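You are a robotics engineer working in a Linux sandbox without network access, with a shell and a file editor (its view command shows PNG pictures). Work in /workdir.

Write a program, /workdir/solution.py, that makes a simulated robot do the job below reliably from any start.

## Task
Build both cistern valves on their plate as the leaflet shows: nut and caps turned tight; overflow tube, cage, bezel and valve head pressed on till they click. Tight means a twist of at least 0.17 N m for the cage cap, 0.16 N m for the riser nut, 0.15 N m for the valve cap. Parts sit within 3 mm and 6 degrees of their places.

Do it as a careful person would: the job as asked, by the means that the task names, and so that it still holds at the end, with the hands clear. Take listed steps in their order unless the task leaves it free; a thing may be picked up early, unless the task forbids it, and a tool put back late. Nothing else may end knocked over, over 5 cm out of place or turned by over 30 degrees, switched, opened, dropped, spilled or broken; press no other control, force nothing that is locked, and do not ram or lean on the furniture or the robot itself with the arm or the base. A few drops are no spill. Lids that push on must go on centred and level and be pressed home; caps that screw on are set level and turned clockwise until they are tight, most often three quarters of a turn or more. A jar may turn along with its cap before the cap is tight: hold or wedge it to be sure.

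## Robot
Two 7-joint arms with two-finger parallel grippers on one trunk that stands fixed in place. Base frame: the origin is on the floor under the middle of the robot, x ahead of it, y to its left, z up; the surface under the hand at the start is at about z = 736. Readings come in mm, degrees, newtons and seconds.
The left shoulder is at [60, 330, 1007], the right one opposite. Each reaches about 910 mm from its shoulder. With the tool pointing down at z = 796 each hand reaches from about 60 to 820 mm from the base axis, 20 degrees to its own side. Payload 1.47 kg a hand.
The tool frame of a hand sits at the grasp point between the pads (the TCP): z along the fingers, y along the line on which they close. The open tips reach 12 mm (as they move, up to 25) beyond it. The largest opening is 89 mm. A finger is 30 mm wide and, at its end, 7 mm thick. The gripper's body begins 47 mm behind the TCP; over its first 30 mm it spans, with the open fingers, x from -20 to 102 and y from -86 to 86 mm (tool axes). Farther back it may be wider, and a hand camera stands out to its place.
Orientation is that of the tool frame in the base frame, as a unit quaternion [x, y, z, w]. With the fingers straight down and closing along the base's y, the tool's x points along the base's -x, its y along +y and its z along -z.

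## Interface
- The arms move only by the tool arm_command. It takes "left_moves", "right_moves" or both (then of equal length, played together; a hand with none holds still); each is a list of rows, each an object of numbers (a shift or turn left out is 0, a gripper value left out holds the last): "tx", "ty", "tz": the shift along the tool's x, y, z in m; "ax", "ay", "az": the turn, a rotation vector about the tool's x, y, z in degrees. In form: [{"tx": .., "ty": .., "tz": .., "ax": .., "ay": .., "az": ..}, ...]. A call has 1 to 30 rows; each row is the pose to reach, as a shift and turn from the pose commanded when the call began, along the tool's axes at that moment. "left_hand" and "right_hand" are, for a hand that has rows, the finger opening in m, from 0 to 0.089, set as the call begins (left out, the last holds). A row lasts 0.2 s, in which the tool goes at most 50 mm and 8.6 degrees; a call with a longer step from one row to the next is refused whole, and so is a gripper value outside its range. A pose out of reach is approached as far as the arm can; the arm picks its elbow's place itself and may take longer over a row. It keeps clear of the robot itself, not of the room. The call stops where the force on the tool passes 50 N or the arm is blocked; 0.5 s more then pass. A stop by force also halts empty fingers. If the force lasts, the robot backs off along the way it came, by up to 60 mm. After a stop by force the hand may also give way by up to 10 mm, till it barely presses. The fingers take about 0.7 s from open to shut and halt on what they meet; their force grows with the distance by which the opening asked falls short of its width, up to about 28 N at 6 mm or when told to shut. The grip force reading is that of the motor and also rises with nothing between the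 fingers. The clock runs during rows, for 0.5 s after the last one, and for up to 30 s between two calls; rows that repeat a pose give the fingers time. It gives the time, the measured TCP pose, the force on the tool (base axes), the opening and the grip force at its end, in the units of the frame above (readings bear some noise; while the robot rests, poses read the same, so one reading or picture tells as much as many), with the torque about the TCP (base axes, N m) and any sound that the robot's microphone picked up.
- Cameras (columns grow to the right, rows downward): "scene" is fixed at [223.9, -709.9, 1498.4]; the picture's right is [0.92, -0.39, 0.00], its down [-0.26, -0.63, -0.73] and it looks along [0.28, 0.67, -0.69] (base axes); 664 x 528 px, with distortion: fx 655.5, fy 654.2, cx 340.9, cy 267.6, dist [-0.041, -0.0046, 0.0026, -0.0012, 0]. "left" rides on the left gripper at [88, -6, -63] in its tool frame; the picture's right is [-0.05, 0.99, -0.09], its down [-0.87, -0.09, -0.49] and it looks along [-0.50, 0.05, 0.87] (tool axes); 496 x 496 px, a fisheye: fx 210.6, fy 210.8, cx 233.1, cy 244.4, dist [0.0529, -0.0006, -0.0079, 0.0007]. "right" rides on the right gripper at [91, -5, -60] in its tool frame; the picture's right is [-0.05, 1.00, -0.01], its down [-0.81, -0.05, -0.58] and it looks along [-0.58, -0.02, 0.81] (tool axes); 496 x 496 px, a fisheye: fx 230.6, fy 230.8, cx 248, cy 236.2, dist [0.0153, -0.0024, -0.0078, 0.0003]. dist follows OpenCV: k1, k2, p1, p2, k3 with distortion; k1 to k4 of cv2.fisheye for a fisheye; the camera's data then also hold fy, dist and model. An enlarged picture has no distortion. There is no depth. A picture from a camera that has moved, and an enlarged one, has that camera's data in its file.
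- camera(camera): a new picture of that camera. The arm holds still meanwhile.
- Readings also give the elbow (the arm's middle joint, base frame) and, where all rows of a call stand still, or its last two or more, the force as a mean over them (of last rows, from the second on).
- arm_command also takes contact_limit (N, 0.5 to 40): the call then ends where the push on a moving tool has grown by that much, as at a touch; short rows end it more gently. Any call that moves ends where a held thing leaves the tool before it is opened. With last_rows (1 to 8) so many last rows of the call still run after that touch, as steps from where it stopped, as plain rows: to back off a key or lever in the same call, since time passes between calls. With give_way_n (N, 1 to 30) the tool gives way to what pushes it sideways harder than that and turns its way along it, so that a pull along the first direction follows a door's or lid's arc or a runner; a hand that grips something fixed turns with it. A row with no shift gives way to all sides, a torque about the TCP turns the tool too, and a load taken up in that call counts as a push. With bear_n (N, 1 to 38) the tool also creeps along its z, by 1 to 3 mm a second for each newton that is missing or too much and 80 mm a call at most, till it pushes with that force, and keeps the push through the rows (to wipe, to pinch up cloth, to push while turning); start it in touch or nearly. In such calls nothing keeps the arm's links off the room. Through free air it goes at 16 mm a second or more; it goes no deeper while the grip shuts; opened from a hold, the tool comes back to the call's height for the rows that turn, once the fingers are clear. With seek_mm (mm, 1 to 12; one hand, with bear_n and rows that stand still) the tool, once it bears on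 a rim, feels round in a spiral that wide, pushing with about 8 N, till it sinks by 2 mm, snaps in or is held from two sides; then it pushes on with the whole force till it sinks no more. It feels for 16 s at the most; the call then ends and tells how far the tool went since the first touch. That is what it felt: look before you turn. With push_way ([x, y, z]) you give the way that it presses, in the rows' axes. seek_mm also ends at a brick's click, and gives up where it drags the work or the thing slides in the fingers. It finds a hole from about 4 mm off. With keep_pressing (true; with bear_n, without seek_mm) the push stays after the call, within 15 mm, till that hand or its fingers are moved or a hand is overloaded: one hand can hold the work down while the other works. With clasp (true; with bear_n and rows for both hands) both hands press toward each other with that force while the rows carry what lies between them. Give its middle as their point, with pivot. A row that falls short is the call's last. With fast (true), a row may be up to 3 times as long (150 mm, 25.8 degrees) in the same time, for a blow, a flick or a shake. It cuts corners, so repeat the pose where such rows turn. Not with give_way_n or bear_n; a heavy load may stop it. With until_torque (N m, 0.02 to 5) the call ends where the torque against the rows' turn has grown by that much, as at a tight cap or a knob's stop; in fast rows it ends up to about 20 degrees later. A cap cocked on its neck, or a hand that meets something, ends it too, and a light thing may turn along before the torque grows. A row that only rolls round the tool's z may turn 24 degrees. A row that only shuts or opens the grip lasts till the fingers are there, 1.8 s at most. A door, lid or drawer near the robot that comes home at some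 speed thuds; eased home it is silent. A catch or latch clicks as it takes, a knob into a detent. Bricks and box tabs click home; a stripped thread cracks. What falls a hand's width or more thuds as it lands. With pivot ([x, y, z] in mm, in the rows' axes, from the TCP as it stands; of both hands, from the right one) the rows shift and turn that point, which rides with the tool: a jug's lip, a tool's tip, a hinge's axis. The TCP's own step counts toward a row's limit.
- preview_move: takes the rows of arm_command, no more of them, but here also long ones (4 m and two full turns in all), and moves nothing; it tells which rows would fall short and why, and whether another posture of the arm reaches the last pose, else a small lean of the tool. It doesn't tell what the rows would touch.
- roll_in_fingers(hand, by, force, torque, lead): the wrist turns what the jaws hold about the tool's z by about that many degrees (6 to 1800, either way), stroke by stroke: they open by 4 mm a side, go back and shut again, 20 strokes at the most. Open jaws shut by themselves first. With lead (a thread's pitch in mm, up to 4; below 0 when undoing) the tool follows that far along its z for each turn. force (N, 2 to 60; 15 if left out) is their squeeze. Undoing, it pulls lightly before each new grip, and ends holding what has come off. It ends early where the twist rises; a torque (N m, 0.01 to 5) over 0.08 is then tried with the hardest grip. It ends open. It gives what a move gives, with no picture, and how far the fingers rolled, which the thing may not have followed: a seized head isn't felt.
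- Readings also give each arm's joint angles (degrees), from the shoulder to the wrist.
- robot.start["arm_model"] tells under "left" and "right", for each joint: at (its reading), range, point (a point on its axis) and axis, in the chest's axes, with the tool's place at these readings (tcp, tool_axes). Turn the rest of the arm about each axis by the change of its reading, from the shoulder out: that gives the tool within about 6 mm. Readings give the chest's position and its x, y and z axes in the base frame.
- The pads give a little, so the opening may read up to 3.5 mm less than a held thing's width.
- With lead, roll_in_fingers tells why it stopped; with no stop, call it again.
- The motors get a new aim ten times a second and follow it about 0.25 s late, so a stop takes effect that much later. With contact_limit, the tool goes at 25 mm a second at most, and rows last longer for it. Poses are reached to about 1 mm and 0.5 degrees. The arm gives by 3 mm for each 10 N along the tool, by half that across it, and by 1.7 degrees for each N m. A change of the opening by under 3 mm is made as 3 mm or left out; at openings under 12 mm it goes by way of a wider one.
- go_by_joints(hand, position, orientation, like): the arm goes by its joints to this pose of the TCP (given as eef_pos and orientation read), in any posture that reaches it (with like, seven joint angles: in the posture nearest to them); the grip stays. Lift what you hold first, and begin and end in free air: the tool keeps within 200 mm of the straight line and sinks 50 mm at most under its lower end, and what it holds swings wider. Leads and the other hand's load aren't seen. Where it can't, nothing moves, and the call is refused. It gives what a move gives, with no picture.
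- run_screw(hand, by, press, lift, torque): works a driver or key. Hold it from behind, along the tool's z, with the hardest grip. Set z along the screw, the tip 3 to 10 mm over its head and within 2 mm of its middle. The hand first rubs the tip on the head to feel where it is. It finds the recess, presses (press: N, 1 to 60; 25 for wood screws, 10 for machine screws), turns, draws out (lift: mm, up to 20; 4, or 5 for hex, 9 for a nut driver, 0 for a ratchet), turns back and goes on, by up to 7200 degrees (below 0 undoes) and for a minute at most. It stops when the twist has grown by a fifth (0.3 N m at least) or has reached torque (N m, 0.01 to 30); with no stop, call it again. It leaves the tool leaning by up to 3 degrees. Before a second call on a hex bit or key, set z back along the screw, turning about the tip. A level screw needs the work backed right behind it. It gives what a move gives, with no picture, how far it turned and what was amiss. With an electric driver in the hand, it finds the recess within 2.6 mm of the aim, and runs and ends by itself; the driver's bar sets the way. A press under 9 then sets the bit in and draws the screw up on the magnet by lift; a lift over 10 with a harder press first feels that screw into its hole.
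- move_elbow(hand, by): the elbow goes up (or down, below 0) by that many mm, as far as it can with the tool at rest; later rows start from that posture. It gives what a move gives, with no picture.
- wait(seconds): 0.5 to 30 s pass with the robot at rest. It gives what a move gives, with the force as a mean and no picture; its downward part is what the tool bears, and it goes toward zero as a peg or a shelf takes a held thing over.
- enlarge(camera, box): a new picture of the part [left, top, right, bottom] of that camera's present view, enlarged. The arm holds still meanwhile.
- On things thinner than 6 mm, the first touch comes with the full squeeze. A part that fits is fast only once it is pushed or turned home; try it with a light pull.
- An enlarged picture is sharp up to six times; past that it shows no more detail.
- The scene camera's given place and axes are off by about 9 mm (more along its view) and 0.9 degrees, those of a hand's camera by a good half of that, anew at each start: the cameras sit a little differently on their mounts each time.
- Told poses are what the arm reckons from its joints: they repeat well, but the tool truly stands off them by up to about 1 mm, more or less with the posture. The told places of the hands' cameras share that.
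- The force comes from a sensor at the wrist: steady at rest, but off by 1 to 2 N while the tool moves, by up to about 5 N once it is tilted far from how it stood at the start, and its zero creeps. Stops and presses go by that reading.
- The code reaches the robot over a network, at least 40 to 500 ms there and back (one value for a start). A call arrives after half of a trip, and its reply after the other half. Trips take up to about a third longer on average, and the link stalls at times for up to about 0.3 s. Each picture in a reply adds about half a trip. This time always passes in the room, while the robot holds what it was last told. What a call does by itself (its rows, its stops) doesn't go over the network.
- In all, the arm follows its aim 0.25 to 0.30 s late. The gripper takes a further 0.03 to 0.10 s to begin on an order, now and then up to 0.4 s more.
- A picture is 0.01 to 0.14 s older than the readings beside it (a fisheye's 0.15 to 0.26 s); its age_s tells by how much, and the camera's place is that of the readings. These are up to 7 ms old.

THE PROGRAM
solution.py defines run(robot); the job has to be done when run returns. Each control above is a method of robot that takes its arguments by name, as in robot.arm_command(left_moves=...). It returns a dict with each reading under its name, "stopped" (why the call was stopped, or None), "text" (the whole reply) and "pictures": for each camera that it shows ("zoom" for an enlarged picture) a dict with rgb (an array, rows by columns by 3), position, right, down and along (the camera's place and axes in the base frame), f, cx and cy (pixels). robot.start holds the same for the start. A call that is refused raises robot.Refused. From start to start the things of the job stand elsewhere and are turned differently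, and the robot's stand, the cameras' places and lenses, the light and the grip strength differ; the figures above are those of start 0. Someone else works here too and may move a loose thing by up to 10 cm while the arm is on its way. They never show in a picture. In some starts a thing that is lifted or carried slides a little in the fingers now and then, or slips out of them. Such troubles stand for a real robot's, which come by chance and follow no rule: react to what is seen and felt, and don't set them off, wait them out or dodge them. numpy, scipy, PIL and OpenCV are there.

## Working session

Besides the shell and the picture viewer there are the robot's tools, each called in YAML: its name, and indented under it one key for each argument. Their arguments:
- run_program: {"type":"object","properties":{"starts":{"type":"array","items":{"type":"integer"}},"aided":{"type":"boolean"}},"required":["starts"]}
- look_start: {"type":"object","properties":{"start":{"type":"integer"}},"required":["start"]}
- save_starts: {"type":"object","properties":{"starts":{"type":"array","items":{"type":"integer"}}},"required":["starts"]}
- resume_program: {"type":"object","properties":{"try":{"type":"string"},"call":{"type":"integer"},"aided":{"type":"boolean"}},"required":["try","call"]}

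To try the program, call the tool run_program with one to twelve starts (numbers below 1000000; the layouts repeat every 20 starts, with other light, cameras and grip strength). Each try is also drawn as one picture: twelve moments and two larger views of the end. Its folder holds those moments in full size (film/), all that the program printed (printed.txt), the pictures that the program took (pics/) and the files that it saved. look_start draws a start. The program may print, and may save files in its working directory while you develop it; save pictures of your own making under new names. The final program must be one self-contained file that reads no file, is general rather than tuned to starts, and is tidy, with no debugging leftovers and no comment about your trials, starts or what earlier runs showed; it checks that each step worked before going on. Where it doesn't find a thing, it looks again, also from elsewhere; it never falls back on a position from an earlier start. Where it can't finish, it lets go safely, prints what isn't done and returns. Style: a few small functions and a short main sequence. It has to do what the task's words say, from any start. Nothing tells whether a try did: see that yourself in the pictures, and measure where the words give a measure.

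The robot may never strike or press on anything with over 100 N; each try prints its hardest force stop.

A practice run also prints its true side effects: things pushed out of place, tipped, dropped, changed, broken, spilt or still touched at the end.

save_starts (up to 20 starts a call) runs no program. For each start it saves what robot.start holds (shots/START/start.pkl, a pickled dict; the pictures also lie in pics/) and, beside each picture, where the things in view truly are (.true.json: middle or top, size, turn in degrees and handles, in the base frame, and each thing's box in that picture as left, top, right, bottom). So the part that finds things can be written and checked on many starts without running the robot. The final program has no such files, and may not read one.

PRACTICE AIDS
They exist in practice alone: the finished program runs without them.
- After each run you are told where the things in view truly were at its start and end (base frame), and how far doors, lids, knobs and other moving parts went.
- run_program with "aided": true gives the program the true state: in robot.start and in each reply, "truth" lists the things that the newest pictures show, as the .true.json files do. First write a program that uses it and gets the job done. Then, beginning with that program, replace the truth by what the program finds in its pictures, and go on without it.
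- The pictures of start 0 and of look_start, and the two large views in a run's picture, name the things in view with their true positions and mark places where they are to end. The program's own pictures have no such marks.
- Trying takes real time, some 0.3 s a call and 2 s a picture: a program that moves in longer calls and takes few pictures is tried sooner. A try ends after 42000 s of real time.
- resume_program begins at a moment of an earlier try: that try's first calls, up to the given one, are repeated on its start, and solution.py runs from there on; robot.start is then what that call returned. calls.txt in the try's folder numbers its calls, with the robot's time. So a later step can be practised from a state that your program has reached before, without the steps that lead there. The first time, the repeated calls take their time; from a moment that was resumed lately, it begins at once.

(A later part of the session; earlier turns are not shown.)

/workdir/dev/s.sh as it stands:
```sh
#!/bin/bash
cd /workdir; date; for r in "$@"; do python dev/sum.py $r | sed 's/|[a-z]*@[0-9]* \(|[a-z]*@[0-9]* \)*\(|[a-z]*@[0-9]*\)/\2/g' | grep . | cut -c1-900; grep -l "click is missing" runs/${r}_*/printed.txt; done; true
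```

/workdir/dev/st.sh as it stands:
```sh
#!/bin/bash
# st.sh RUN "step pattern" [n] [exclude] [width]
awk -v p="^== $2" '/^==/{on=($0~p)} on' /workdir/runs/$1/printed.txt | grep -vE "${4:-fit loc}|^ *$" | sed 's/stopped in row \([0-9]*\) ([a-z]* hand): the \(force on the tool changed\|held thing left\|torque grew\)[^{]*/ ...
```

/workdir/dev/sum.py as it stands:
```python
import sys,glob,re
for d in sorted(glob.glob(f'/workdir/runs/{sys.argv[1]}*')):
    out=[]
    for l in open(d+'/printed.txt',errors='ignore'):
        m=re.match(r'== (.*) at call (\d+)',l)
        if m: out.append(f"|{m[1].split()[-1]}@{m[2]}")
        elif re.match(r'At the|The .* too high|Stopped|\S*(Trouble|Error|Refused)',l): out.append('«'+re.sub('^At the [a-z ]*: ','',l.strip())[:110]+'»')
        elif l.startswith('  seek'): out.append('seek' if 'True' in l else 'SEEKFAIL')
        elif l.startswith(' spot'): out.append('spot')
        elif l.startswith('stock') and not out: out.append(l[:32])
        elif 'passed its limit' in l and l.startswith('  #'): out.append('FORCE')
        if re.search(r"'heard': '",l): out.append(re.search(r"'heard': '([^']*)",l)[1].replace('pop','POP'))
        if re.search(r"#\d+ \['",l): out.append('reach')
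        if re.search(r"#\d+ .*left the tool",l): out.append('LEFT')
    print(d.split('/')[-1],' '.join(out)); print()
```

run_program:
  starts: [25,58,60,61,62,63,64,66,71,73,75,78]
  aided: true

```text
start 25: the program ran to its end; ended at 2945 s after 1944 calls; force stops 0; side effects: none; picture: runs/079_start25/film.png
truly, at the start (base frame, mm): outlet seal middle [533.0, 129.0, 752.0], turned -153.0 degrees; half flush float middle [397.0, 85.0, 756.0], turned 148.0 degrees; float spacer middle [541.0, 370.0, 752.0], turned -80.0 degrees; full flush float middle [375.0, -247.0, 752.0], turned 143.0 degrees; ring button middle [492.0, 261.0, 755.0], turned 78.0 degrees; centre button middle [732.0, 258.0, 757.0], turned 27.0 degrees; cone washer middle [336.0, -113.0, 747.0], turned 177.0 degrees; grit filter middle [641.0, -75.0, 754.0], turned 11.0 degrees; riser pipe middle [378.0, 0.0, 791.0], turned 64.0 degrees; float stop middle [394.0, -303.0, 750.0], turned 3.0 degrees; fill float middle [459.0, -252.0, 765.0], turned -107.0 degrees; diaphragm middle [368.0, -520.0, 751.0], turned -155.0 degrees; overflow tube middle [644.0, -188.0, 761.0], turned -21.0 degrees; valve cage middle [611.0, 259.0, 779.0], turned 96.0 degrees; cage cap middle [617.0, -454.0, 756.0], turned 152.0 degrees; button bezel middle [341.0, 240.0, 758.0], turned 8.0 degrees
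truly, at the end (base frame, mm): outlet seal middle [514.0, -4.0, 771.0], turned -80.0 degrees; half flush float middle [514.0, -4.0, 812.0], turned 124.0 degrees; float spacer middle [514.0, -4.0, 835.0], turned -95.0 degrees; full flush float middle [514.0, -3.0, 853.0], turned 172.0 degrees; ring button middle [514.0, -3.0, 921.0], turned 43.0 degrees; centre button middle [515.0, -3.0, 923.0], turned -148.0 degrees; cone washer middle [509.0, -138.0, 778.0], turned -176.0 degrees; grit filter middle [508.0, -138.0, 814.0], turned -20.0 degrees; riser pipe middle [509.0, -138.0, 831.0], turned 59.0 degrees; float stop middle [508.0, -138.0, 798.0], turned -56.0 degrees; fill float middle [508.0, -138.0, 827.0], turned 13.0 degrees; overflow tube middle [514.0, -4.0, 824.0], turned 127.0 degrees; valve cage middle [514.0, -3.0, 827.0], turned -37.0 degrees; cage cap middle [514.0, -3.0, 891.0], turned -41.0 degrees; button bezel middle [514.0, -3.0, 910.0], turned -4.0 degrees; riser nut middle [508.0, -138.0, 778.0], turned -179.0 degrees

start 58: the program ran to its end; ended at 2848 s after 1605 calls; force stops 0; side effects: none; picture: runs/079_start58/film.png
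truly, at the start (base frame, mm): outlet seal middle [748.0, -300.0, 746.0], turned -72.0 degrees; half flush float middle [759.0, 353.0, 750.0], turned -103.0 degrees; float spacer middle [513.0, 415.0, 745.0], turned 160.0 degrees; full flush float middle [381.0, -271.0, 745.0], turned -21.0 degrees; ring button middle [588.0, 376.0, 749.0], turned -23.0 degrees; centre button middle [389.0, 449.0, 750.0], turned -102.0 degrees; cone washer middle [675.0, -87.0, 740.0], turned 53.0 degrees; grit filter middle [409.0, -180.0, 748.0], turned -98.0 degrees; riser pipe middle [610.0, -195.0, 785.0], turned -42.0 degrees; float stop middle [417.0, 315.0, 743.0], turned -104.0 degrees; fill float middle [633.0, -11.0, 758.0], turned -29.0 degrees; diaphragm middle [629.0, 443.0, 744.0], turned -173.0 degrees; overflow tube middle [439.0, 69.0, 754.0], turned -171.0 degrees; valve cage middle [506.0, 315.0, 772.0], turned 76.0 degrees; cage cap middle [347.0, -91.0, 749.0], turned -101.0 degrees; button bezel middle [671.0, 88.0, 752.0], turned -118.0 degrees
truly, at the end (base frame, mm): outlet seal middle [547.0, 108.0, 764.0], turned -29.0 degrees; half flush float middle [547.0, 109.0, 805.0], turned -133.0 degrees; float spacer middle [547.0, 108.0, 828.0], turned 40.0 degrees; full flush float middle [548.0, 108.0, 846.0], turned 9.0 degrees; ring button middle [548.0, 109.0, 914.0], turned -53.0 degrees; centre button middle [548.0, 109.0, 915.0], turned -149.0 degrees; cone washer middle [542.0, -25.0, 771.0], turned -20.0 degrees; grit filter middle [542.0, -24.0, 807.0], turned -98.0 degrees; riser pipe middle [541.0, -25.0, 824.0], turned -20.0 degrees; float stop middle [542.0, -25.0, 791.0], turned 90.0 degrees; fill float middle [542.0, -25.0, 820.0],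 turned -59.0 degrees; diaphragm middle [541.0, -25.0, 886.0], turned 96.0 degrees; overflow tube middle [547.0, 108.0, 817.0], turned 44.0 degrees; valve cage middle [547.0, 109.0, 820.0], turned 116.0 degrees; cage cap middle [547.0, 109.0, 884.0], turned -144.0 degrees; button bezel middle [547.0, 109.0, 902.0], turned -88.0 degrees

start 60: the program ran to its end; ended at 2439 s after 1629 calls; force stops 0; side effects: none; picture: runs/079_start60/film.png
truly, at the start (base frame, mm): outlet seal middle [352.0, 148.0, 744.0], turned 122.0 degrees; half flush float middle [620.0, -9.0, 748.0], turned 7.0 degrees; float spacer middle [576.0, 354.0, 744.0], turned 172.0 degrees; full flush float middle [394.0, -223.0, 744.0], turned 60.0 degrees; ring button middle [315.0, 52.0, 747.0], turned 123.0 degrees; centre button middle [301.0, -100.0, 749.0], turned 153.0 degrees; cone washer middle [451.0, -97.0, 740.0], turned 16.0 degrees; grit filter middle [359.0, -292.0, 746.0], turned -150.0 degrees; riser pipe middle [523.0, -166.0, 780.0], turned 109.0 degrees; float stop middle [584.0, -221.0, 743.0], turned 152.0 degrees; fill float middle [654.0, -328.0, 756.0], turned 61.0 degrees; diaphragm middle [510.0, -295.0, 744.0], turned -111.0 degrees; overflow tube middle [595.0, 94.0, 752.0], turned -25.0 degrees; valve cage middle [611.0, 493.0, 768.0], turned 26.0 degrees; cage cap middle [636.0, 87.0, 748.0], turned 171.0 degrees; button bezel middle [498.0, 220.0, 750.0], turned -41.0 degrees
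truly, at the end (base frame, mm): outlet seal middle [488.0, 106.0, 761.0], turned 78.0 degrees; half flush float middle [488.0, 107.0, 798.0], turned 7.0 degrees; float spacer middle [488.0, 106.0, 818.0], turned -143.0 degrees; full flush float middle [488.0, 107.0, 835.0], turned 91.0 degrees; ring button middle [489.0, 107.0, 895.0], turned 132.0 degrees; centre button middle [489.0, 107.0, 897.0], turned 154.0 degrees; cone washer middle [501.0, -12.0, 768.0], turned -3.0 degrees; grit filter middle [500.0, -12.0, 800.0], turned -165.0 degrees; riser pipe middle [500.0, -13.0, 815.0], turned 125.0 degrees; float stop middle [500.0, -13.0, 785.0], turned -163.0 degrees; fill float middle [500.0, -13.0, 811.0], turned 150.0 degrees; diaphragm middle [500.0, -13.0, 871.0], turned -70.0 degrees; overflow tube middle [488.0, 106.0, 808.0], turned -137.0 degrees; valve cage middle [488.0, 107.0, 811.0], turned 40.0 degrees; cage cap middle [488.0, 107.0, 869.0], turned -79.0 degrees; button bezel middle [488.0, 107.0, 885.0], turned -160.0 degrees

start 61: the program ran to its end; ended at 2375 s after 1593 calls; force stops 0; side effects: none; picture: runs/079_start61/film.png
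truly, at the start (base frame, mm): outlet seal middle [369.0, -340.0, 740.0], turned -61.0 degrees; half flush float middle [668.0, -175.0, 744.0], turned 117.0 degrees; float spacer middle [528.0, -521.0, 740.0], turned 84.0 degrees; full flush float middle [597.0, -430.0, 740.0], turned -10.0 degrees; ring button middle [438.0, 221.0, 743.0], turned 143.0 degrees; centre button middle [321.0, -424.0, 744.0], turned 123.0 degrees; cone washer middle [548.0, 130.0, 735.0], turned 42.0 degrees; grit filter middle [707.0, 114.0, 742.0], turned -158.0 degrees; riser pipe middle [472.0, -191.0, 776.0], turned 167.0 degrees; float stop middle [663.0, -92.0, 738.0], turned 174.0 degrees; fill float middle [424.0, 132.0, 751.0], turned -77.0 degrees; diaphragm middle [607.0, -87.0, 739.0], turned 87.0 degrees; overflow tube middle [332.0, 98.0, 748.0], turned 176.0 degrees; valve cage middle [777.0, 219.0, 764.0], turned -137.0 degrees; cage cap middle [385.0, 331.0, 743.0], turned 14.0 degrees; button bezel middle [399.0, -74.0, 745.0], turned 24.0 degrees
truly, at the end (base frame, mm): outlet seal middle [513.0, 19.0, 757.0], turned -34.0 degrees; half flush float middle [513.0, 19.0, 796.0], turned 12.0 degrees; float spacer middle [513.0, 18.0, 817.0], turned 137.0 degrees; full flush float middle [513.0, 18.0, 834.0], turned 35.0 degrees; ring button middle [513.0, 19.0, 897.0], turned 127.0 degrees; centre button middle [514.0, 19.0, 898.0], turned -101.0 degrees; cone washer middle [505.0, -106.0, 764.0], turned 0.0 degrees; grit filter middle [504.0, -106.0, 797.0], turned 97.0 degrees; riser pipe middle [503.0, -106.0, 813.0], turned 167.0 degrees; float stop middle [504.0, -106.0, 782.0], turned 40.0 degrees; fill float middle [504.0, -106.0, 809.0], turned -156.0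 degrees; diaphragm middle [503.0, -106.0, 871.0], turned 113.0 degrees; overflow tube middle [513.0, 19.0, 806.0], turned -7.0 degrees; valve cage middle [513.0, 19.0, 809.0], turned 44.0 degrees; cage cap middle [513.0, 19.0, 869.0], turned 13.0 degrees; button bezel middle [513.0, 19.0, 886.0], turned -111.0 degrees

start 62: the program ran to its end; ended at 2272 s after 1632 calls; force stops 0; side effects: none; picture: runs/079_start62/film.png
truly, at the start (base frame, mm): outlet seal middle [776.0, -154.0, 749.0], turned 63.0 degrees; half flush float middle [437.0, 480.0, 753.0], turned -18.0 degrees; float spacer middle [637.0, -34.0, 749.0], turned 69.0 degrees; full flush float middle [521.0, 504.0, 749.0], turned 180.0 degrees; ring button middle [574.0, 16.0, 752.0], turned -93.0 degrees; centre button middle [263.0, 596.0, 754.0], turned -42.0 degrees; cone washer middle [363.0, 148.0, 744.0], turned 123.0 degrees; grit filter middle [532.0, -264.0, 751.0], turned -140.0 degrees; riser pipe middle [543.0, -207.0, 788.0], turned -82.0 degrees; float stop middle [592.0, 277.0, 747.0], turned 110.0 degrees; fill float middle [410.0, -114.0, 761.0], turned -115.0 degrees; diaphragm middle [340.0, 222.0, 748.0], turned 13.0 degrees; overflow tube middle [396.0, 75.0, 757.0], turned 176.0 degrees; valve cage middle [466.0, 343.0, 782.0], turned -99.0 degrees; cage cap middle [646.0, 91.0, 753.0], turned 46.0 degrees; button bezel middle [526.0, -123.0, 755.0], turned -17.0 degrees
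truly, at the end (base frame, mm): outlet seal middle [487.0, 221.0, 768.0], turned 119.0 degrees; half flush float middle [486.0, 221.0, 809.0], turned -153.0 degrees; float spacer middle [487.0, 221.0, 832.0], turned 98.0 degrees; full flush float middle [487.0, 221.0, 850.0], turned 105.0 degrees; ring button middle [487.0, 221.0, 919.0], turned -63.0 degrees; centre button middle [486.0, 221.0, 920.0], turned -102.0 degrees; cone washer middle [501.0, 86.0, 775.0], turned 138.0 degrees; grit filter middle [500.0, 86.0, 812.0], turned 10.0 degrees; riser pipe middle [500.0, 86.0, 828.0], turned -57.0 degrees; float stop middle [500.0, 87.0, 795.0], turned 69.0 degrees; fill float middle [500.0, 86.0, 824.0], turned -71.0 degrees; diaphragm middle [500.0, 86.0, 891.0], turned 22.0 degrees; overflow tube middle [487.0, 221.0, 821.0], turned 94.0 degrees; valve cage middle [486.0, 221.0, 824.0], turned -4.0 degrees; cage cap middle [486.0, 221.0, 889.0], turned 155.0 degrees; button bezel middle [486.0, 221.0, 907.0], turned -2.0 degrees

start 63: the program ran to its end; ended at 2158 s after 1599 calls; force stops 0; side effects: none; picture: runs/079_start63/film.png
truly, at the start (base frame, mm): outlet seal middle [360.0, 67.0, 739.0], turned -97.0 degrees; half flush float middle [246.0, 516.0, 743.0], turned 57.0 degrees; float spacer middle [262.0, 392.0, 739.0], turned -154.0 degrees; full flush float middle [373.0, 310.0, 739.0], turned 41.0 degrees; ring button middle [443.0, 330.0, 742.0], turned 103.0 degrees; centre button middle [494.0, -99.0, 744.0], turned 4.0 degrees; cone washer middle [382.0, 246.0, 734.0], turned -156.0 degrees; grit filter middle [304.0, 233.0, 741.0], turned -73.0 degrees; riser pipe middle [585.0, 3.0, 778.0], turned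 -97.0 degrees; float stop middle [386.0, 447.0, 737.0], turned -136.0 degrees; fill float middle [377.0, -126.0, 751.0], turned 91.0 degrees; diaphragm middle [522.0, -149.0, 738.0], turned 4.0 degrees; overflow tube middle [542.0, 134.0, 748.0], turned 169.0 degrees; valve cage middle [516.0, 468.0, 765.0], turned 168.0 degrees; cage cap middle [449.0, -185.0, 743.0], turned -53.0 degrees; button bezel middle [593.0, -124.0, 745.0], turned 175.0 degrees
truly, at the end (base frame, mm): outlet seal middle [465.0, 132.0, 758.0], turned -127.0 degrees; half flush float middle [465.0, 132.0, 798.0], turned -17.0 degrees; float spacer middle [465.0, 132.0, 820.0], turned 161.0 degrees; full flush float middle [465.0, 132.0, 839.0], turned 12.0 degrees; ring button middle [465.0, 130.0, 905.0], turned 71.0 degrees; centre button middle [465.0, 130.0, 907.0], turned 60.0 degrees; cone washer middle [472.0, -1.0, 765.0], turned -115.0 degrees; grit filter middle [471.0, -1.0, 800.0], turned -164.0 degrees; riser pipe middle [471.0, -1.0, 816.0], turned -113.0 degrees; float stop middle [471.0, -1.0, 784.0], turned 131.0 degrees; fill float middle [471.0, -1.0, 812.0], turned 166.0 degrees; diaphragm middle [472.0, -1.0, 878.0], turned 34.0 degrees; overflow tube middle [465.0, 132.0, 809.0], turned 103.0 degrees; valve cage middle [465.0, 131.0, 813.0], turned 43.0 degrees; cage cap middle [465.0, 131.0, 876.0], turned 134.0 degrees; button bezel middle [465.0, 131.0, 894.0], turned -109.0 degrees

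start 64: the program ran to its end; ended at 2154 s after 1555 calls; force stops 0; side effects: none; picture: runs/079_start64/film.png
truly, at the start (base frame, mm): outlet seal middle [400.0, 506.0, 754.0], turned 1.0 degrees; half flush float middle [344.0, 292.0, 758.0], turned -88.0 degrees; float spacer middle [301.0, 353.0, 754.0], turned 126.0 degrees; full flush float middle [550.0, 504.0, 754.0], turned -102.0 degrees; ring button middle [598.0, 378.0, 757.0], turned -110.0 degrees; centre button middle [410.0, 54.0, 759.0], turned -160.0 degrees; cone washer middle [312.0, -98.0, 749.0], turned -9.0 degrees; grit filter middle [420.0, 12.0, 756.0], turned -165.0 degrees; riser pipe middle [405.0, -268.0, 790.0], turned -152.0 degrees; float stop middle [320.0, -202.0, 752.0], turned 81.0 degrees; fill float middle [650.0, -284.0, 765.0], turned 108.0 degrees; diaphragm middle [351.0, -4.0, 753.0], turned -46.0 degrees; overflow tube middle [367.0, 139.0, 762.0], turned 156.0 degrees; valve cage middle [459.0, 361.0, 778.0], turned -88.0 degrees; cage cap middle [714.0, 505.0, 757.0], turned 72.0 degrees; button bezel middle [593.0, 101.0, 760.0], turned 35.0 degrees
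truly, at the end (base frame, mm): outlet seal middle [492.0, 99.0, 771.0], turned -89.0 degrees; half flush float middle [491.0, 99.0, 809.0], turned -86.0 degrees; float spacer middle [491.0, 99.0, 830.0], turned 98.0 degrees; full flush float middle [491.0, 99.0, 847.0], turned -146.0 degrees; ring button middle [492.0, 100.0, 909.0], turned 175.0 degrees; centre button middle [492.0, 100.0, 911.0], turned -40.0 degrees; cone washer middle [489.0, -23.0, 778.0], turned -13.0 degrees; grit filter middle [488.0, -23.0, 811.0], turned -165.0 degrees; riser pipe middle [488.0, -24.0, 826.0], turned -121.0 degrees; float stop middle [488.0, -23.0, 796.0], turned 94.0 degrees; fill float middle [488.0, -24.0, 822.0], turned -177.0 degrees; diaphragm middle [488.0, -24.0, 884.0], turned -78.0 degrees; overflow tube middle [492.0, 99.0, 820.0], turned -83.0 degrees; valve cage middle [491.0, 100.0, 823.0], turned 13.0 degrees; cage cap middle [491.0, 100.0, 882.0], turned -84.0 degrees; button bezel middle [491.0, 100.0, 899.0], turned 21.0 degrees

start 66: the program ran to its end; ended at 2363 s after 1785 calls; force stops 0; side effects: none; picture: runs/079_start66/film.png
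truly, at the start (base frame, mm): outlet seal middle [649.0, 81.0, 752.0], turned 80.0 degrees; half flush float middle [339.0, 467.0, 756.0], turned -56.0 degrees; float spacer middle [433.0, -241.0, 752.0], turned 44.0 degrees; full flush float middle [468.0, 250.0, 752.0], turned -99.0 degrees; ring button middle [498.0, 327.0, 755.0], turned 92.0 degrees; centre button middle [375.0, 168.0, 757.0], turned 9.0 degrees; cone washer middle [517.0, -160.0, 747.0], turned -20.0 degrees; grit filter middle [355.0, -12.0, 754.0], turned -117.0 degrees; riser pipe middle [458.0, 81.0, 791.0], turned 164.0 degrees; float stop middle [646.0, -14.0, 750.0], turned -160.0 degrees; fill float middle [502.0, -306.0, 765.0], turned -179.0 degrees; diaphragm middle [565.0, 469.0, 751.0], turned 113.0 degrees; overflow tube middle [357.0, 254.0, 761.0], turned -160.0 degrees; valve cage middle [842.0, 350.0, 779.0], turned -24.0 degrees; cage cap middle [355.0, 360.0, 756.0], turned -159.0 degrees; button bezel middle [674.0, 174.0, 758.0], turned 44.0 degrees
truly, at the end (base frame, mm): outlet seal middle [575.0, 131.0, 787.0], turned 83.0 degrees; half flush float middle [622.0, 121.0, 775.0], turned -93.0 degrees; float spacer middle [643.0, 115.0, 769.0], turned 75.0 degrees; full flush float middle [661.0, 111.0, 767.0], turned 58.0 degrees; ring button middle [497.0, 232.0, 755.0], turned 132.0 degrees; centre button middle [375.0, 168.0, 757.0], turned 9.0 degrees; cone washer middle [549.0, 6.0, 778.0], turned 9.0 degrees; grit filter middle [549.0, 6.0, 814.0], turned -88.0 degrees; riser pipe middle [549.0, 6.0, 831.0], turned 119.0 degrees; float stop middle [549.0, 5.0, 798.0], turned -130.0 degrees; fill float middle [549.0, 5.0, 826.0], turned -73.0 degrees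; diaphragm middle [565.0, 469.0, 751.0], turned 113.0 degrees; overflow tube middle [625.0, 119.0, 775.0], turned 97.0 degrees; valve cage middle [440.0, -188.0, 806.0], turned -142.0 degrees; cage cap middle [355.0, 360.0, 756.0], turned -159.0 degrees; button bezel middle [674.0, 174.0, 758.0], turned 44.0 degrees

start 71: the program ran to its end; ended at 2301 s after 1491 calls; force stops 0; side effects: none; picture: runs/079_start71/film.png
truly, at the start (base frame, mm): outlet seal middle [624.0, -248.0, 743.0], turned 52.0 degrees; half flush float middle [734.0, -292.0, 747.0], turned -180.0 degrees; float spacer middle [481.0, -298.0, 743.0], turned 149.0 degrees; full flush float middle [721.0, 165.0, 742.0], turned -80.0 degrees; ring button middle [484.0, 307.0, 746.0], turned 101.0 degrees; centre button middle [693.0, 300.0, 747.0], turned -57.0 degrees; cone washer middle [516.0, -39.0, 738.0], turned 32.0 degrees; grit filter middle [700.0, -51.0, 745.0], turned 26.0 degrees; riser pipe middle [741.0, -115.0, 780.0], turned -112.0 degrees; float stop middle [435.0, -379.0, 741.0], turned -82.0 degrees; fill float middle [416.0, -446.0, 754.0], turned 95.0 degrees; diaphragm middle [812.0, 395.0, 742.0], turned 98.0 degrees; overflow tube middle [505.0, 31.0, 751.0], turned 131.0 degrees; valve cage middle [889.0, 180.0, 768.0], turned -78.0 degrees; cage cap middle [567.0, 233.0, 746.0], turned -138.0 degrees; button bezel middle [527.0, -96.0, 748.0], turned -168.0 degrees
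truly, at the end (base frame, mm): outlet seal middle [637.0, -28.0, 760.0], turned 6.0 degrees; half flush float middle [637.0, -28.0, 799.0], turned -90.0 degrees; float spacer middle [637.0, -29.0, 821.0], turned 164.0 degrees; full flush float middle [637.0, -28.0, 838.0], turned -81.0 degrees; ring button middle [484.0, 307.0, 746.0], turned 101.0 degrees; centre button middle [693.0, 300.0, 747.0], turned -57.0 degrees; cone washer middle [623.0, -154.0, 767.0], turned -28.0 degrees; grit filter middle [623.0, -155.0, 801.0], turned 42.0 degrees; riser pipe middle [623.0, -155.0, 817.0], turned -142.0 degrees; float stop middle [623.0, -155.0, 786.0], turned -128.0 degrees; fill float middle [623.0, -154.0, 813.0], turned -145.0 degrees; diaphragm middle [623.0, -155.0, 877.0], turned -15.0 degrees; overflow tube middle [637.0, -28.0, 810.0], turned 114.0 degrees; valve cage middle [637.0, -28.0, 813.0], turned -82.0 degrees; cage cap middle [637.0, -28.0, 875.0], turned 166.0 degrees; button bezel middle [637.0, -28.0, 892.0], turned 57.0 degrees

start 73: the program ran to its end; ended at 2287 s after 1658 calls; force stops 0; side effects: none; picture: runs/079_start73/film.png
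truly, at the start (base frame, mm): outlet seal middle [427.0, 210.0, 750.0], turned 156.0 degrees; half flush float middle [562.0, 496.0, 753.0], turned 74.0 degrees; float spacer middle [595.0, 549.0, 750.0], turned 18.0 degrees; full flush float middle [394.0, 396.0, 750.0], turned -87.0 degrees; ring button middle [448.0, -235.0, 752.0], turned -2.0 degrees; centre button middle [311.0, 474.0, 754.0], turned 88.0 degrees; cone washer middle [442.0, 18.0, 745.0], turned -168.0 degrees; grit filter middle [608.0, 220.0, 752.0], turned 37.0 degrees; riser pipe middle [590.0, -111.0, 786.0], turned -3.0 degrees; float stop middle [412.0, -104.0, 748.0], turned 103.0 degrees; fill float middle [499.0, -130.0, 761.0], turned -16.0 degrees; diaphragm middle [424.0, 324.0, 749.0], turned -123.0 degrees; overflow tube middle [672.0, 97.0, 758.0], turned 14.0 degrees; valve cage middle [715.0, 470.0, 774.0], turned 47.0 degrees; cage cap middle [667.0, -242.0, 753.0], turned 68.0 degrees; button bezel middle [536.0, 333.0, 755.0], turned 133.0 degrees
truly, at the end (base frame, mm): outlet seal middle [552.0, 164.0, 767.0], turned 141.0 degrees; half flush float middle [551.0, 165.0, 805.0], turned 15.0 degrees; float spacer middle [552.0, 165.0, 826.0], turned 4.0 degrees; full flush float middle [551.0, 165.0, 843.0], turned -72.0 degrees; ring button middle [551.0, 166.0, 905.0], turned 42.0 degrees; centre button middle [551.0, 166.0, 907.0], turned 42.0 degrees; cone washer middle [564.0, 43.0, 773.0], turned -166.0 degrees; grit filter middle [564.0, 42.0, 807.0], turned 22.0 degrees; riser pipe middle [564.0, 42.0, 822.0], turned 11.0 degrees; float stop middle [564.0, 42.0, 792.0], turned 147.0 degrees; fill float middle [564.0, 43.0, 818.0], turned -1.0 degrees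; diaphragm middle [564.0, 42.0, 880.0], turned -152.0 degrees; overflow tube middle [552.0, 164.0, 815.0], turned -176.0 degrees; valve cage middle [551.0, 165.0, 818.0], turned 61.0 degrees; cage cap middle [551.0, 165.0, 878.0], turned 148.0 degrees; button bezel middle [551.0, 165.0, 895.0], turned 117.0 degrees

start 75: the program ran to its end; ended at 2863 s after 1777 calls; force stops 0; side effects: none; picture: runs/079_start75/film.png
truly, at the start (base frame, mm): outlet seal middle [568.0, -288.0, 756.0], turned -83.0 degrees; half flush float middle [690.0, 582.0, 760.0], turned 0.0 degrees; float spacer middle [437.0, -20.0, 756.0], turned 2.0 degrees; full flush float middle [421.0, 110.0, 756.0], turned 158.0 degrees; ring button middle [484.0, 356.0, 759.0], turned 59.0 degrees; centre button middle [793.0, 349.0, 760.0], turned 55.0 degrees; cone washer middle [520.0, -213.0, 751.0], turned 30.0 degrees; grit filter middle [617.0, -133.0, 758.0], turned 69.0 degrees; riser pipe middle [737.0, -199.0, 793.0], turned -159.0 degrees; float stop middle [453.0, -366.0, 754.0], turned 150.0 degrees; fill float middle [710.0, 108.0, 767.0], turned 175.0 degrees; diaphragm middle [774.0, 5.0, 755.0], turned 5.0 degrees; overflow tube middle [441.0, 459.0, 764.0], turned -120.0 degrees; valve cage middle [849.0, 507.0, 781.0], turned -27.0 degrees; cage cap middle [500.0, 86.0, 759.0], turned -157.0 degrees; button bezel middle [605.0, 349.0, 762.0], turned 22.0 degrees
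truly, at the end (base frame, mm): outlet seal middle [611.0, 153.0, 773.0], turned -32.0 degrees; half flush float middle [611.0, 153.0, 812.0], turned -45.0 degrees; float spacer middle [611.0, 154.0, 834.0], turned 17.0 degrees; full flush float middle [611.0, 154.0, 851.0], turned 173.0 degrees; ring button middle [611.0, 154.0, 916.0], turned 45.0 degrees; centre button middle [611.0, 154.0, 917.0], turned 32.0 degrees; cone washer middle [612.0, 26.0, 780.0], turned 111.0 degrees; grit filter middle [612.0, 25.0, 815.0], turned 84.0 degrees; riser pipe middle [611.0, 26.0, 830.0], turned -99.0 degrees; float stop middle [611.0, 26.0, 799.0], turned 179.0 degrees; fill float middle [611.0, 26.0, 826.0], turned 130.0 degrees; overflow tube middle [611.0, 153.0, 823.0], turned 171.0 degrees; valve cage middle [610.0, 153.0, 826.0], turned 46.0 degrees; cage cap middle [610.0, 153.0, 888.0], turned 79.0 degrees; button bezel middle [610.0, 153.0, 905.0], turned 2.0 degrees; riser nut middle [611.0, 26.0, 780.0], turned -2.0 degrees

start 78: the program ran to its end; ended at 2669 s after 1664 calls; force stops 0; side effects: none; picture: runs/079_start78/film.png
truly, at the start (base frame, mm): outlet seal middle [748.0, -300.0, 746.0], turned -72.0 degrees; half flush float middle [759.0, 353.0, 750.0], turned -103.0 degrees; float spacer middle [513.0, 415.0, 745.0], turned 160.0 degrees; full flush float middle [381.0, -271.0, 745.0], turned -21.0 degrees; ring button middle [588.0, 376.0, 749.0], turned -23.0 degrees; centre button middle [389.0, 449.0, 750.0], turned -102.0 degrees; cone washer middle [675.0, -87.0, 740.0], turned 53.0 degrees; grit filter middle [409.0, -180.0, 748.0], turned -98.0 degrees; riser pipe middle [610.0, -195.0, 785.0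], turned -42.0 degrees; float stop middle [417.0, 315.0, 743.0], turned -104.0 degrees; fill float middle [633.0, -11.0, 758.0], turned -29.0 degrees; diaphragm middle [629.0, 443.0, 744.0], turned -173.0 degrees; overflow tube middle [439.0, 69.0, 754.0], turned -171.0 degrees; valve cage middle [506.0, 315.0, 772.0], turned 76.0 degrees; cage cap middle [347.0, -91.0, 749.0], turned -101.0 degrees; button bezel middle [671.0, 88.0, 752.0], turned -118.0 degrees
truly, at the end (base frame, mm): outlet seal middle [547.0, 110.0, 764.0], turned -29.0 degrees; half flush float middle [548.0, 110.0, 805.0], turned -132.0 degrees; float spacer middle [548.0, 109.0, 828.0], turned 40.0 degrees; full flush float middle [548.0, 109.0, 846.0], turned 8.0 degrees; ring button middle [548.0, 109.0, 914.0], turned -53.0 degrees; centre button middle [548.0, 110.0, 915.0], turned -148.0 degrees; cone washer middle [542.0, -25.0, 771.0], turned 141.0 degrees; grit filter middle [542.0, -24.0, 807.0], turned -98.0 degrees; riser pipe middle [542.0, -25.0, 824.0], turned -13.0 degrees; float stop middle [542.0, -25.0, 791.0], turned 105.0 degrees; fill float middle [542.0, -25.0, 820.0], turned -29.0 degrees; diaphragm middle [542.0, -26.0, 886.0], turned 94.0 degrees; overflow tube middle [548.0, 110.0, 817.0], turned 45.0 degrees; valve cage middle [547.0, 109.0, 820.0], turned 116.0 degrees; cage cap middle [547.0, 109.0, 884.0], turned -144.0 degrees; button bezel middle [547.0, 109.0, 902.0], turned -87.0 degrees
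```

```bash
cd /workdir && dev/s.sh 079
```

```text
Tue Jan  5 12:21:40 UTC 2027
079_start25 stock 19 level 739.1 scale 1.078 |seal@189 LEFT LEFT |filter@249 seek |tube@328 spot seek snap |cage@1223 spot «the valve cage has slipped.» spot «the left arm did not get where it should.» spot «the left arm did not get where it should.» spot «the left arm did not get where it should.» spot «the valve cage is not where it was.» snap |head@1373 snap |bezel@1596 snap LEFT |button@1897 seek |end@1942
079_start58 stock 19 level 739.2 scale 1.072 |tube@296 spot snap |cage@963 spot snap LEFT LEFT |head@1065 snap |bezel@1302 snap |end@1603
079_start60 stock 19 level 740.4 scale 0.962 |washer@127 LEFT |tube@302 spot snap |cage@915 spot spot snap |head@1010 snap |bezel@1239 snap |cap@1292 LEFT «the left arm was stopped on its way.» spot spot |end@1627
079_start61 stock 19 level 740.0 scale 1.002 |tube@309 spot snap |float@883 seek |cage@968 spot snap |head@1049 snap |bezel@1273 seek snap |cap@1325 LEFT LEFT |end@1591
079_start62 stock 19 level 739.1 scale 1.083 |washer@125 LEFT |seal@201 spot LEFT |tube@341 spot snap |nut@518 «the riser nut is not where it was.» |cage@1006 spot snap |head@1082 snap |cap@1130 seek POP «a snap fit came loose.» snap |bezel@1329 snap |end@1630
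079_start63 stock 19 level 739.4 scale 1.057 |washer@127 LEFT |filter@244 seek |tube@300 spot snap |nut@470 reach |cage@920 spot snap LEFT |head@1019 snap |bezel@1234 «the button bezel is not where it was.» snap LEFT |end@1597
079_start64 stock 19 level 740.1 scale 0.989 |filter@241 seek |tube@298 spot snap |spacer@718 «the float spacer is not where it was.» |cage@919 spot snap |head@994 snap |bezel@1231 snap |end@1550
079_start66 stock 19 level 739.2 scale 1.070 |tube@331 spot snap |nut@495 reach |cage@930 spot spot «the valve cage has slipped.» spot seek seek seek seek seek seek seek seek seek SEEKFAIL «the valve cage does not go on.» spot «the valve cage is not where it was.» seek seek seek seek seek seek seek seek SEEKFAIL «the valve cage does not go on.» spot «the valve cage is not where it was.» seek seek seek seek seek seek seek seek seek seek SEEKFAIL «the valve cage does not go on.» spot «the valve cage is not where it was.» «<run_path>.Trouble: the valve cage could not be fitted»
079_start71 stock 19 level 739.7 scale 1.023 |tube@289 spot snap |cage@884 spot spot snap |head@993 snap |cap@1042 seek |diaphragm@1185 spot |bezel@1255 snap |cap@1317 spot «no way to turn the valve cap.» «no way to turn the valve cap.» «no way to turn the valve cap.» «no way to turn the valve cap.» «no way to turn the valve cap.» «no way to turn the valve cap.» «no way to turn the valve cap.» «<run_path>.Trouble: the valve cap could not be fitted»
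079_start73 stock 19 level 740.1 scale 0.992 |washer@128 LEFT LEFT |seal@194 LEFT |tube@295 spot snap |nut@456 reach |cage@957 spot spot snap |head@1053 snap |cap@1107 spot POP «a snap fit came loose.» snap |bezel@1352 snap |end@1656
079_start75 stock 19 level 739.8 scale 1.021 |seal@188 spot LEFT |tube@321 spot LEFT «the left arm did not get where it should.» spot snap |cage@1023 spot spot snap |head@1117 snap |cap@1165 thud LEFT «the left arm was stopped on its way.» spot spot |diaphragm@1382 spot |bezel@1447 snap |button@1718 spot |end@1775
079_start78 stock 19 level 739.2 scale 1.073 |seal@208 LEFT |tube@324 spot snap |cage@991 spot snap LEFT |head@1087 snap |bezel@1327 snap LEFT |end@1662
```

```bash
cd /workdir; dev/st.sh 079_start66 "valve cage" 60 "stock|press|row. force" 260; echo; dev/st.sh 079_start25 "valve cage" 70 "stock" 260
```

```text
== valve cage at call 930 1303s
 grip left [856.52 332.91 787.16] [15.51 -28.75 144.25] w 53.5 22
 fit loc [938 935] 0.62 valve cage [785.71 375.36 788.21] ax[0.89 -0.41 -0.21] s1.070 [-0.84 0.25 0.15]
 fit loc [938 935] 0.38 valve cage [784.31 376.28 783.57] ax[0.9 -0.41 -0.16] s1.070 [-1.52 0.85 -0.19]
 fit loc [938 935] 0.37 valve cage [786.98 374.7 792.22] ax[0.88 -0.4 -0.27] s1.070 [-0.57 0.04 -0.08]
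 fit loc [938 935] 0.26 valve cage [785.13 376.1 780.05] ax[0.9 -0.42 -0.09] s1.070 [-0.26 0.46 0.65]
 fit loc [938 935] 0.28 valve cage [788.24 374.04 796.7] ax[0.86 -0.39 -0.33] s1.070 [-0.57 -0.04 0.24]
 measure valve cage left 0.62 col 0.3 [-0.26 0.84 0.15]
 #941 1330s arm_ l {'left_hand': 0.0} 1 [855.5 333.0 791.5] F [0.1 -0.5 -0.5] M [0.11 0.0 0.05] w 53.3 28.3 
 close valve cage 53.5 -0.2
 fit loc [943] 0.51 valve cage [786.22 375.33 818.02] ax[0.89 -0.4 -0.21] s1.070 [0.41 -0.02 0.24]
 LOAD valve cage left 0.51 [0.21 -0.35 0.24]
 held [77.91 0.29 -23.19] [-49.42 -0.02] [([0.1 0.2 -3.4] 102)]
 spot [536.13 609.51 787.62] [-31.2 -5.34 7.92]
 #948 1345s arm_ l {'contact_limit': 3} 19 [536.8 610.0 792.2] F [0.1 -0.6 -0.2] M [0.09 -0.07 0.03] w 53.3 27.8 row14 force on the tool changed 
 grip left [533.13 591.37 777.17] [36.21 -31.07 19.87] w 53.5 22
 #953 untwist left [-26.1 -4.5 -3.4 96.3 -0.4 88.2 0.1] None
 fit loc [959 956] 0.59 valve cage [595.34 666.08 788.06] ax[-0.64 -0.74 -0.22] s1.070 [-1.65 1.45 -0.91]
 fit loc [959 956] 0.55 valve cage [595.6 666.23 787.17] ax[-0.64 -0.74 -0.2] s1.070 [-1.92 0.98 2.51]
 fit loc [959 956] 0.41 valve cage [595.28 664.98 793.98] ax[-0.63 -0.73 -0.27] s1.070 [-0.97 1.18 0.78]
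 fit loc [959 956] 0.27 valve cage [595.24 664.85 784.13] ax[-0.66 -0.75 -0.1] s1.070 [-2.61 -0.79 3.81]
 fit loc [959 956] 0.32 valve cage [595.32 663.53 802.16] ax[-0.63 -0.71 -0.33] s1.070 [-0.01 0.8 4.81]
 measure valve cage left 0.59 col 0.1 [-2.19 0. -0.91]
 #963 1377s arm_ l {'left_hand': 0.0} 1 [532.4 592.5 780.9] F [0.3 -0.6 -0.8] M [0.17 -0.1 0.07] w 53.6 27.7 
 close valve cage 53.5 0.1
 fit loc [965] 0.46 valve cage [594.86 665.48 818.76] ax[-0.63 -0.74 -0.23] s1.070 [-0.08 -0.03 0.04]
 LOAD valve cage left 0.46 [-0.04 -0.07 0.04]
 held [73.92 -0.04 63.43] [-47.25 0.1] [([-0.8 0.0 -4.4] 103)]
 spot [538.73 633.94 836.05] [43.02 35.15 -83.28]
 #969 1390s arm_ l {'contact_limit': 3} 19 [539.0 633.8 840.2] F [0.0 -0.4 -0.4] M [0.15 0.01 -0.04] w 53.6 28.4 row14 force on the tool changed 
 grip left [532.48 641.74 838.62] [0. -0. -3.42] w 53.5 22
 fit loc [977 974] 0.74 valve cage [532.46 641.87 738.93] ax[0. -0.] s1.070 [-0.02 0.13 -0.29]
 measure valve cage left 0.74 col 0.7 [-0.12 0.04 -0.29]
 #985 1417s arm_ l {'left_hand': 0.0} 1 [532.2 642.0 842.5] F [0.2 -0.5 -0.5] M [0.12 0.02 0.0] w 52.9 27.9 
 close valve cage 53.5 -0.6
 fit loc [987] 0.20 valve cage [533.77 642.53 752.35] ax[-0.18 -0.16] s1.070 [0.04 0.03 -20.68]
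 LOAD valve cage left 0.20 [-0.01 0.05 -20.68]
 held [0.11 0. 99.55] [0.03 -0.] [([-3.3 -1.6 29.8] 0)]
 fit loc [994 991] 0.39 seat [550.45 140.05 750.57] ax[0. -0.] s1.070 [-0.2 0.47 -0.37]
 measure seat left 0.39 [-0.4 -0.33 -0.37]
 fit loc [995] 0.17 valve cage [552.59 139.44 878.05] ax[-0.55 0.12] s1.070 [0.07 -0.1 -20.68]
 LOAD valve cage left 0.17 [0.08 0.1 -20.68]
 held [0.11 0. 99.55] [0.03 -0.] [([-6.1 1.5 30.5] 3)]
At the valve cage: the valve cage has slipped.
 fit loc [996] 0.13 valve cage [552.57 139.76 898.74] ax[-0.62 0.01] s1.070 [0.05 0.22 0.01]
 LOAD valve cage left 0.13 [-0.23 -0.01 0.01]
 held [0.11 0. 99.55] [0.03 -0.] [([-6.1 1.5 30.5] 3)]
 spot [411.91 -149.87 838.77] [-0.02 -0.02 -1.07]
 #999 1441s arm_ l {'contact_limit': 4} 7 [408.6 -149.2 879.3] F [0.3 -0.6 -0.4] M [0.07 0.0 0.01] w 44.3 27.0 row2 force on the tool changed 
 grip left [407.58 -150.07 838.62] [0. 0. 4.09] w 53.5 22
 fit loc [1007 1004] 0.66 valve cage [408.76 -148.99 738.95] ax[0. 0.] s1.070 [1.17 1.08 -0.27]
 measure valve cage left 0.66 col 1.2 [-1.59 -0.13 -0.27]
 #1013 1463s arm_ l {'left_hand': 0.0} 1 [409.0 -148.5 842.6] F [0.1 -0.8 -0.3] M [0.09 0.04 0.01] w 53.3 27.6 
 close valve cage 53.5 -0.2
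 fit loc [1015] 0.62 valve cage [409.06 -148.4 768.78] ax[0.04 -0.12] s1.070 [-0.36 -0.13 0.13]
 LOAD valve cage left 0.62 [0.36 -0.12 0.13]
 held [0.16 0.36 99.5] [0.08 -0.32] [([0.1 0.5 -4.5] 0)]
 fit loc [1021 1018] 0.40 seat [550.33 140.08 750.75] ax[0. -0.] s1.070 [-0.32 0.5 -0.18]
 measure seat left 0.40 [-0.34 -0.48 -0.18]
 fit loc [1022] 0.66 valve cage [550.16 139.36 896.] ax[0.16 -0.16] s1.070 [-0.37 -0.1 0.12]

== valve cage at call 1223 1836s
 grip left [610.42 295.83 776.64] [-47.15 -4.55 -80.16] w 53.9 22
 fit loc [1231 1228] 0.48 valve cage [619.39 199.62 787.11] ax[-0.1 0.97 -0.21] s1.078 [-1.47 1.35 -0.99]
 fit loc [1231 1228] 0.35 valve cage [619.85 197.53 784.62] ax[-0.11 0.98 -0.15] s1.078 [-1.09 0.05 0.86]
 fit loc [1231 1228] 0.37 valve cage [618.95 199.69 788.2] ax[-0.1 0.96 -0.25] s1.078 [-1.79 0.32 -4.17]
 fit loc [1231 1228] 0.32 valve cage [619.6 198.85 782.59] ax[-0.1 0.99 -0.08] s1.078 [-1.39 1.85 3.22]
 fit loc [1231 1228] 0.28 valve cage [618.98 202.68 797.11] ax[-0.1 0.94 -0.34] s1.078 [-1.61 1.94 0.55]
 measure valve cage left 0.48 col 0.5 [1.45 -1.36 -0.99]
 #1237 1870s arm_ l {'left_hand': 0.0} 1 [608.9 297.1 780.4] F [0.8 0.3 0.6] M [0.06 0.04 -0.09] w 53.5 27.4 
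 close valve cage 53.9 -0.4
 fit loc [1239] 0.44 valve cage [619.42 199.68 817.23] ax[-0.1 0.97 -0.22] s1.078 [-0.16 -0.02 0.32]
 LOAD valve cage left 0.44 [0.16 0.01 0.32]
 held [75.09 0.17 64.13] [-47.05 0.04] [([0.8 2.0 -4.5] 102)]
 spot [344.66 33.37 837.39] [49.17 25.08 -16.84]
 #1243 1886s arm_ l {'contact_limit': 3} 19 [344.4 34.0 841.4] F [0.8 0.9 0.8] M [-0.2 0.01 0.17] w 53.5 28.4 row14 force on the tool changed 
 grip left [339.82 42.76 839.04] [0. -0. -4.25] w 53.9 22
 fit loc [1251 1248] 0.69 valve cage [340.04 42. 738.52] ax[-0. -0.] s1.078 [0.23 -0.77 -0.61]
 measure valve cage left 0.69 col 1.4 [0.27 0.75 -0.61]
 #1261 1917s arm_ l {'left_hand': 0.0} 1 [340.1 42.3 843.9] F [0.7 0.7 1.0] M [-0.13 0.09 0.0] w 53.2 27.9 
 close valve cage 53.9 -0.7
 fit loc [1263] 0.16 valve cage [340.75 40.7 771.14] ax[-0.05 0.09] s1.078 [0.22 -0.31 0.02]
 LOAD valve cage left 0.16 [0. 0.38 0.02]
 held [0.01 0. 100.57] [0.1 -0.] [([-2.3 5.0 28.3] 0)]
 fit loc [1269 1266] 0.56 seat [515.95 -3.11 749.86] ax[0. -0.] s1.078 [-0.41 0.26 -1.31]
 measure seat left 0.56 [0.06 -0.48 -1.31]
 fit loc [1270] 0.22 valve cage [516.11 -4.03 906.53] ax[0.24 0.1] s1.078 [-0.25 -0.26 9.5]
 LOAD valve cage left 0.22 [0.36 -0.03 9.5]
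 held [0.01 0. 100.57] [0.1 -0.] [([18.3 -10.9 25.2] 31)]
At the valve cage: the valve cage has slipped.
 fit loc [1271] 0.19 valve cage [516.77 -3.53 897.04] ax[-0.39 -0.29] s1.078 [0.41 0.25 0.02]
 LOAD valve cage left 0.19 [-0.45 0.16 0.02]
 held [0.01 0. 100.57] [0.1 -0.] [([18.3 -10.9 25.2] 31)]
 spot [339.89 -5.84 839.7] [-0.09 -0.06 -5.08]
At the valve cage: the left arm did not get where it should.
 fit loc [1274] 0.15 valve cage [342.78 -9.52 781.93] ax[0.03 0.59] s1.078 [-0.1 -0.04 0.1]
 LOAD valve cage left 0.15 [0.11 -0.01 0.1]
 held [0.01 0. 100.57] [0.1 -0.] [([13.9 -17.8 24.0] 33)]
 spot [339.89 -5.84 839.7] [-0.09 -0.06 -4.94]
At the valve cage: the left arm did not get where it should.
 fit loc [1277] 0.15 valve cage [343.19 -10.18 781.72] ax[-0.35 1.05] s1.078 [0.06 -0.17 -0.02]
 LOAD valve cage left 0.15 [0.03 0.18 -0.02]
 held [0.01 0. 100.57] [0.1 -0.] [([14.9 -18.0 23.9] 33)]
 spot [339.89 -5.84 839.7] [-0.09 -0.06 -4.83]
At the valve cage: the left arm did not get where it should.
 fit loc [1280] 0.14 valve cage [343.31 -9.21 781.38] ax[-0.31 0.43] s1.078 [-0.09 0.09 -0.05]
 LOAD valve cage left 0.14 [0.03 -0.12 -0.05]
 held [0.01 0. 100.57] [0.1 -0.] [([14.0 -17.7 23.6] 33)]
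 spot [339.89 -5.84 839.7] [-0.09 -0.06 -4.99]
 #1283 1948s arm_ l {'contact_limit': 4} 8 [345.9 -6.9 883.9] F [-0.7 1.0 4.5] M [-0.25 0.47 -0.02] w 47.2 27.9 row3 force on the tool changed 
 grip right [345.89 -7.81 839.04] [0. 0. 1.58] w 53.9 22
 fit loc [1293 1290] 0.06 valve cage [345.91 -7.73 738.96] ax[0. 0.] s1.078 [0.02 0.08 -0.17]
 measure valve cage right 0.06 col 2.0 [-0.03 0.07 -0.17]
At the valve cage: the valve cage is not where it was.
 grip left [312.72 36.48 839.77] [-0. -0. -0.73] w 53.9 22
 fit loc [1317 1314] 0.66 valve cage [312.23 35.84 738.84] ax[-0. 0.] s1.078 [-0.49 -0.63 -1.02]
 measure valve cage left 0.66 col 1.2 [0.77 0.23 -1.02]
 #1325 2021s arm_ l {'left_hand': 0.0} 1 [312.0 35.8 842.7] F [0.9 1.0 0.9] M [-0.16 0.13 0.01] w 53.5 27.9 
 close valve cage 53.9 -0.4
 fit loc [1327] 0.67 valve cage [311.89 35.71 769.02] ax[0.05 0.01] s1.078 [-0.01 0.22 -0.52]
 LOAD valve cage left 0.67 [-0.12 -0.18 -0.52]
 held [0.22 -0.13 99.57] [-0.13 0.15] [([1.0 -0.3 -4.8] 0)]
 fit loc [1333 1330] 0.56 seat [515.99 -3.04 749.87] ax[-0. 0.] s1.078 [-0.38 0.33 -1.29]
 measure seat left 0.56 [-0.02 -0.5 -1.29]
 fit loc [1334] 0.65 valve cage [516.96 -2.25 897.07] ax[-0.22 0.01] s1.078 [0.11 0.06 0.35]
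 LOAD valve cage left 0.65 [-0.12 0.05 0.35]
 held [0.27 -0.25 99.22] [-0.18 0.12] [([1.7 0.8 -3.7] 0)]
 lower #1357 [-4. 116.28 8.14 2.] 119.0<0.5> 117.7<0.5> 117.5<0.9> 116.4<0.6> 114.9<0.7> 114.8<0.2> 113.5<0.6> 112.1<0.8> 10.0<0.4> 9.0<0.1> 9.2<0.1> 8.1<0.1> 6.8<0.3> 6.4<0.8> 5.3<0.4> 4.8<0.2>0(1) 3.5<0.2>0(1) 2.2<0.6>0(2) 1.9<0.4>1(1) 1.6<0.9>2(0) 1.6<0.8>3
 #1365 2073s arm_ l {} 1 [515.2 -2.2 863.5] F [0.8 1.4 23.3] M [-0.13 0.17 0.0] w 53.5 27.9 {'heard': 'snap'}
 press #1366 [28. 854.36] 59.9:6(0,-0) 59.9:8(1,0) 59.9:12(0,0) 59.8:14(0,-0) 59.8:17(-1,-0) 59.7:19(1,-0) 59.7:22(-0,-1) 58.7:23(-0,-0)snap 58.7:1(1,-0) drift [-0.4 0.]
 put_on valve cage [0.37 0.36 0.34] low -4.0 rise 116.3
```

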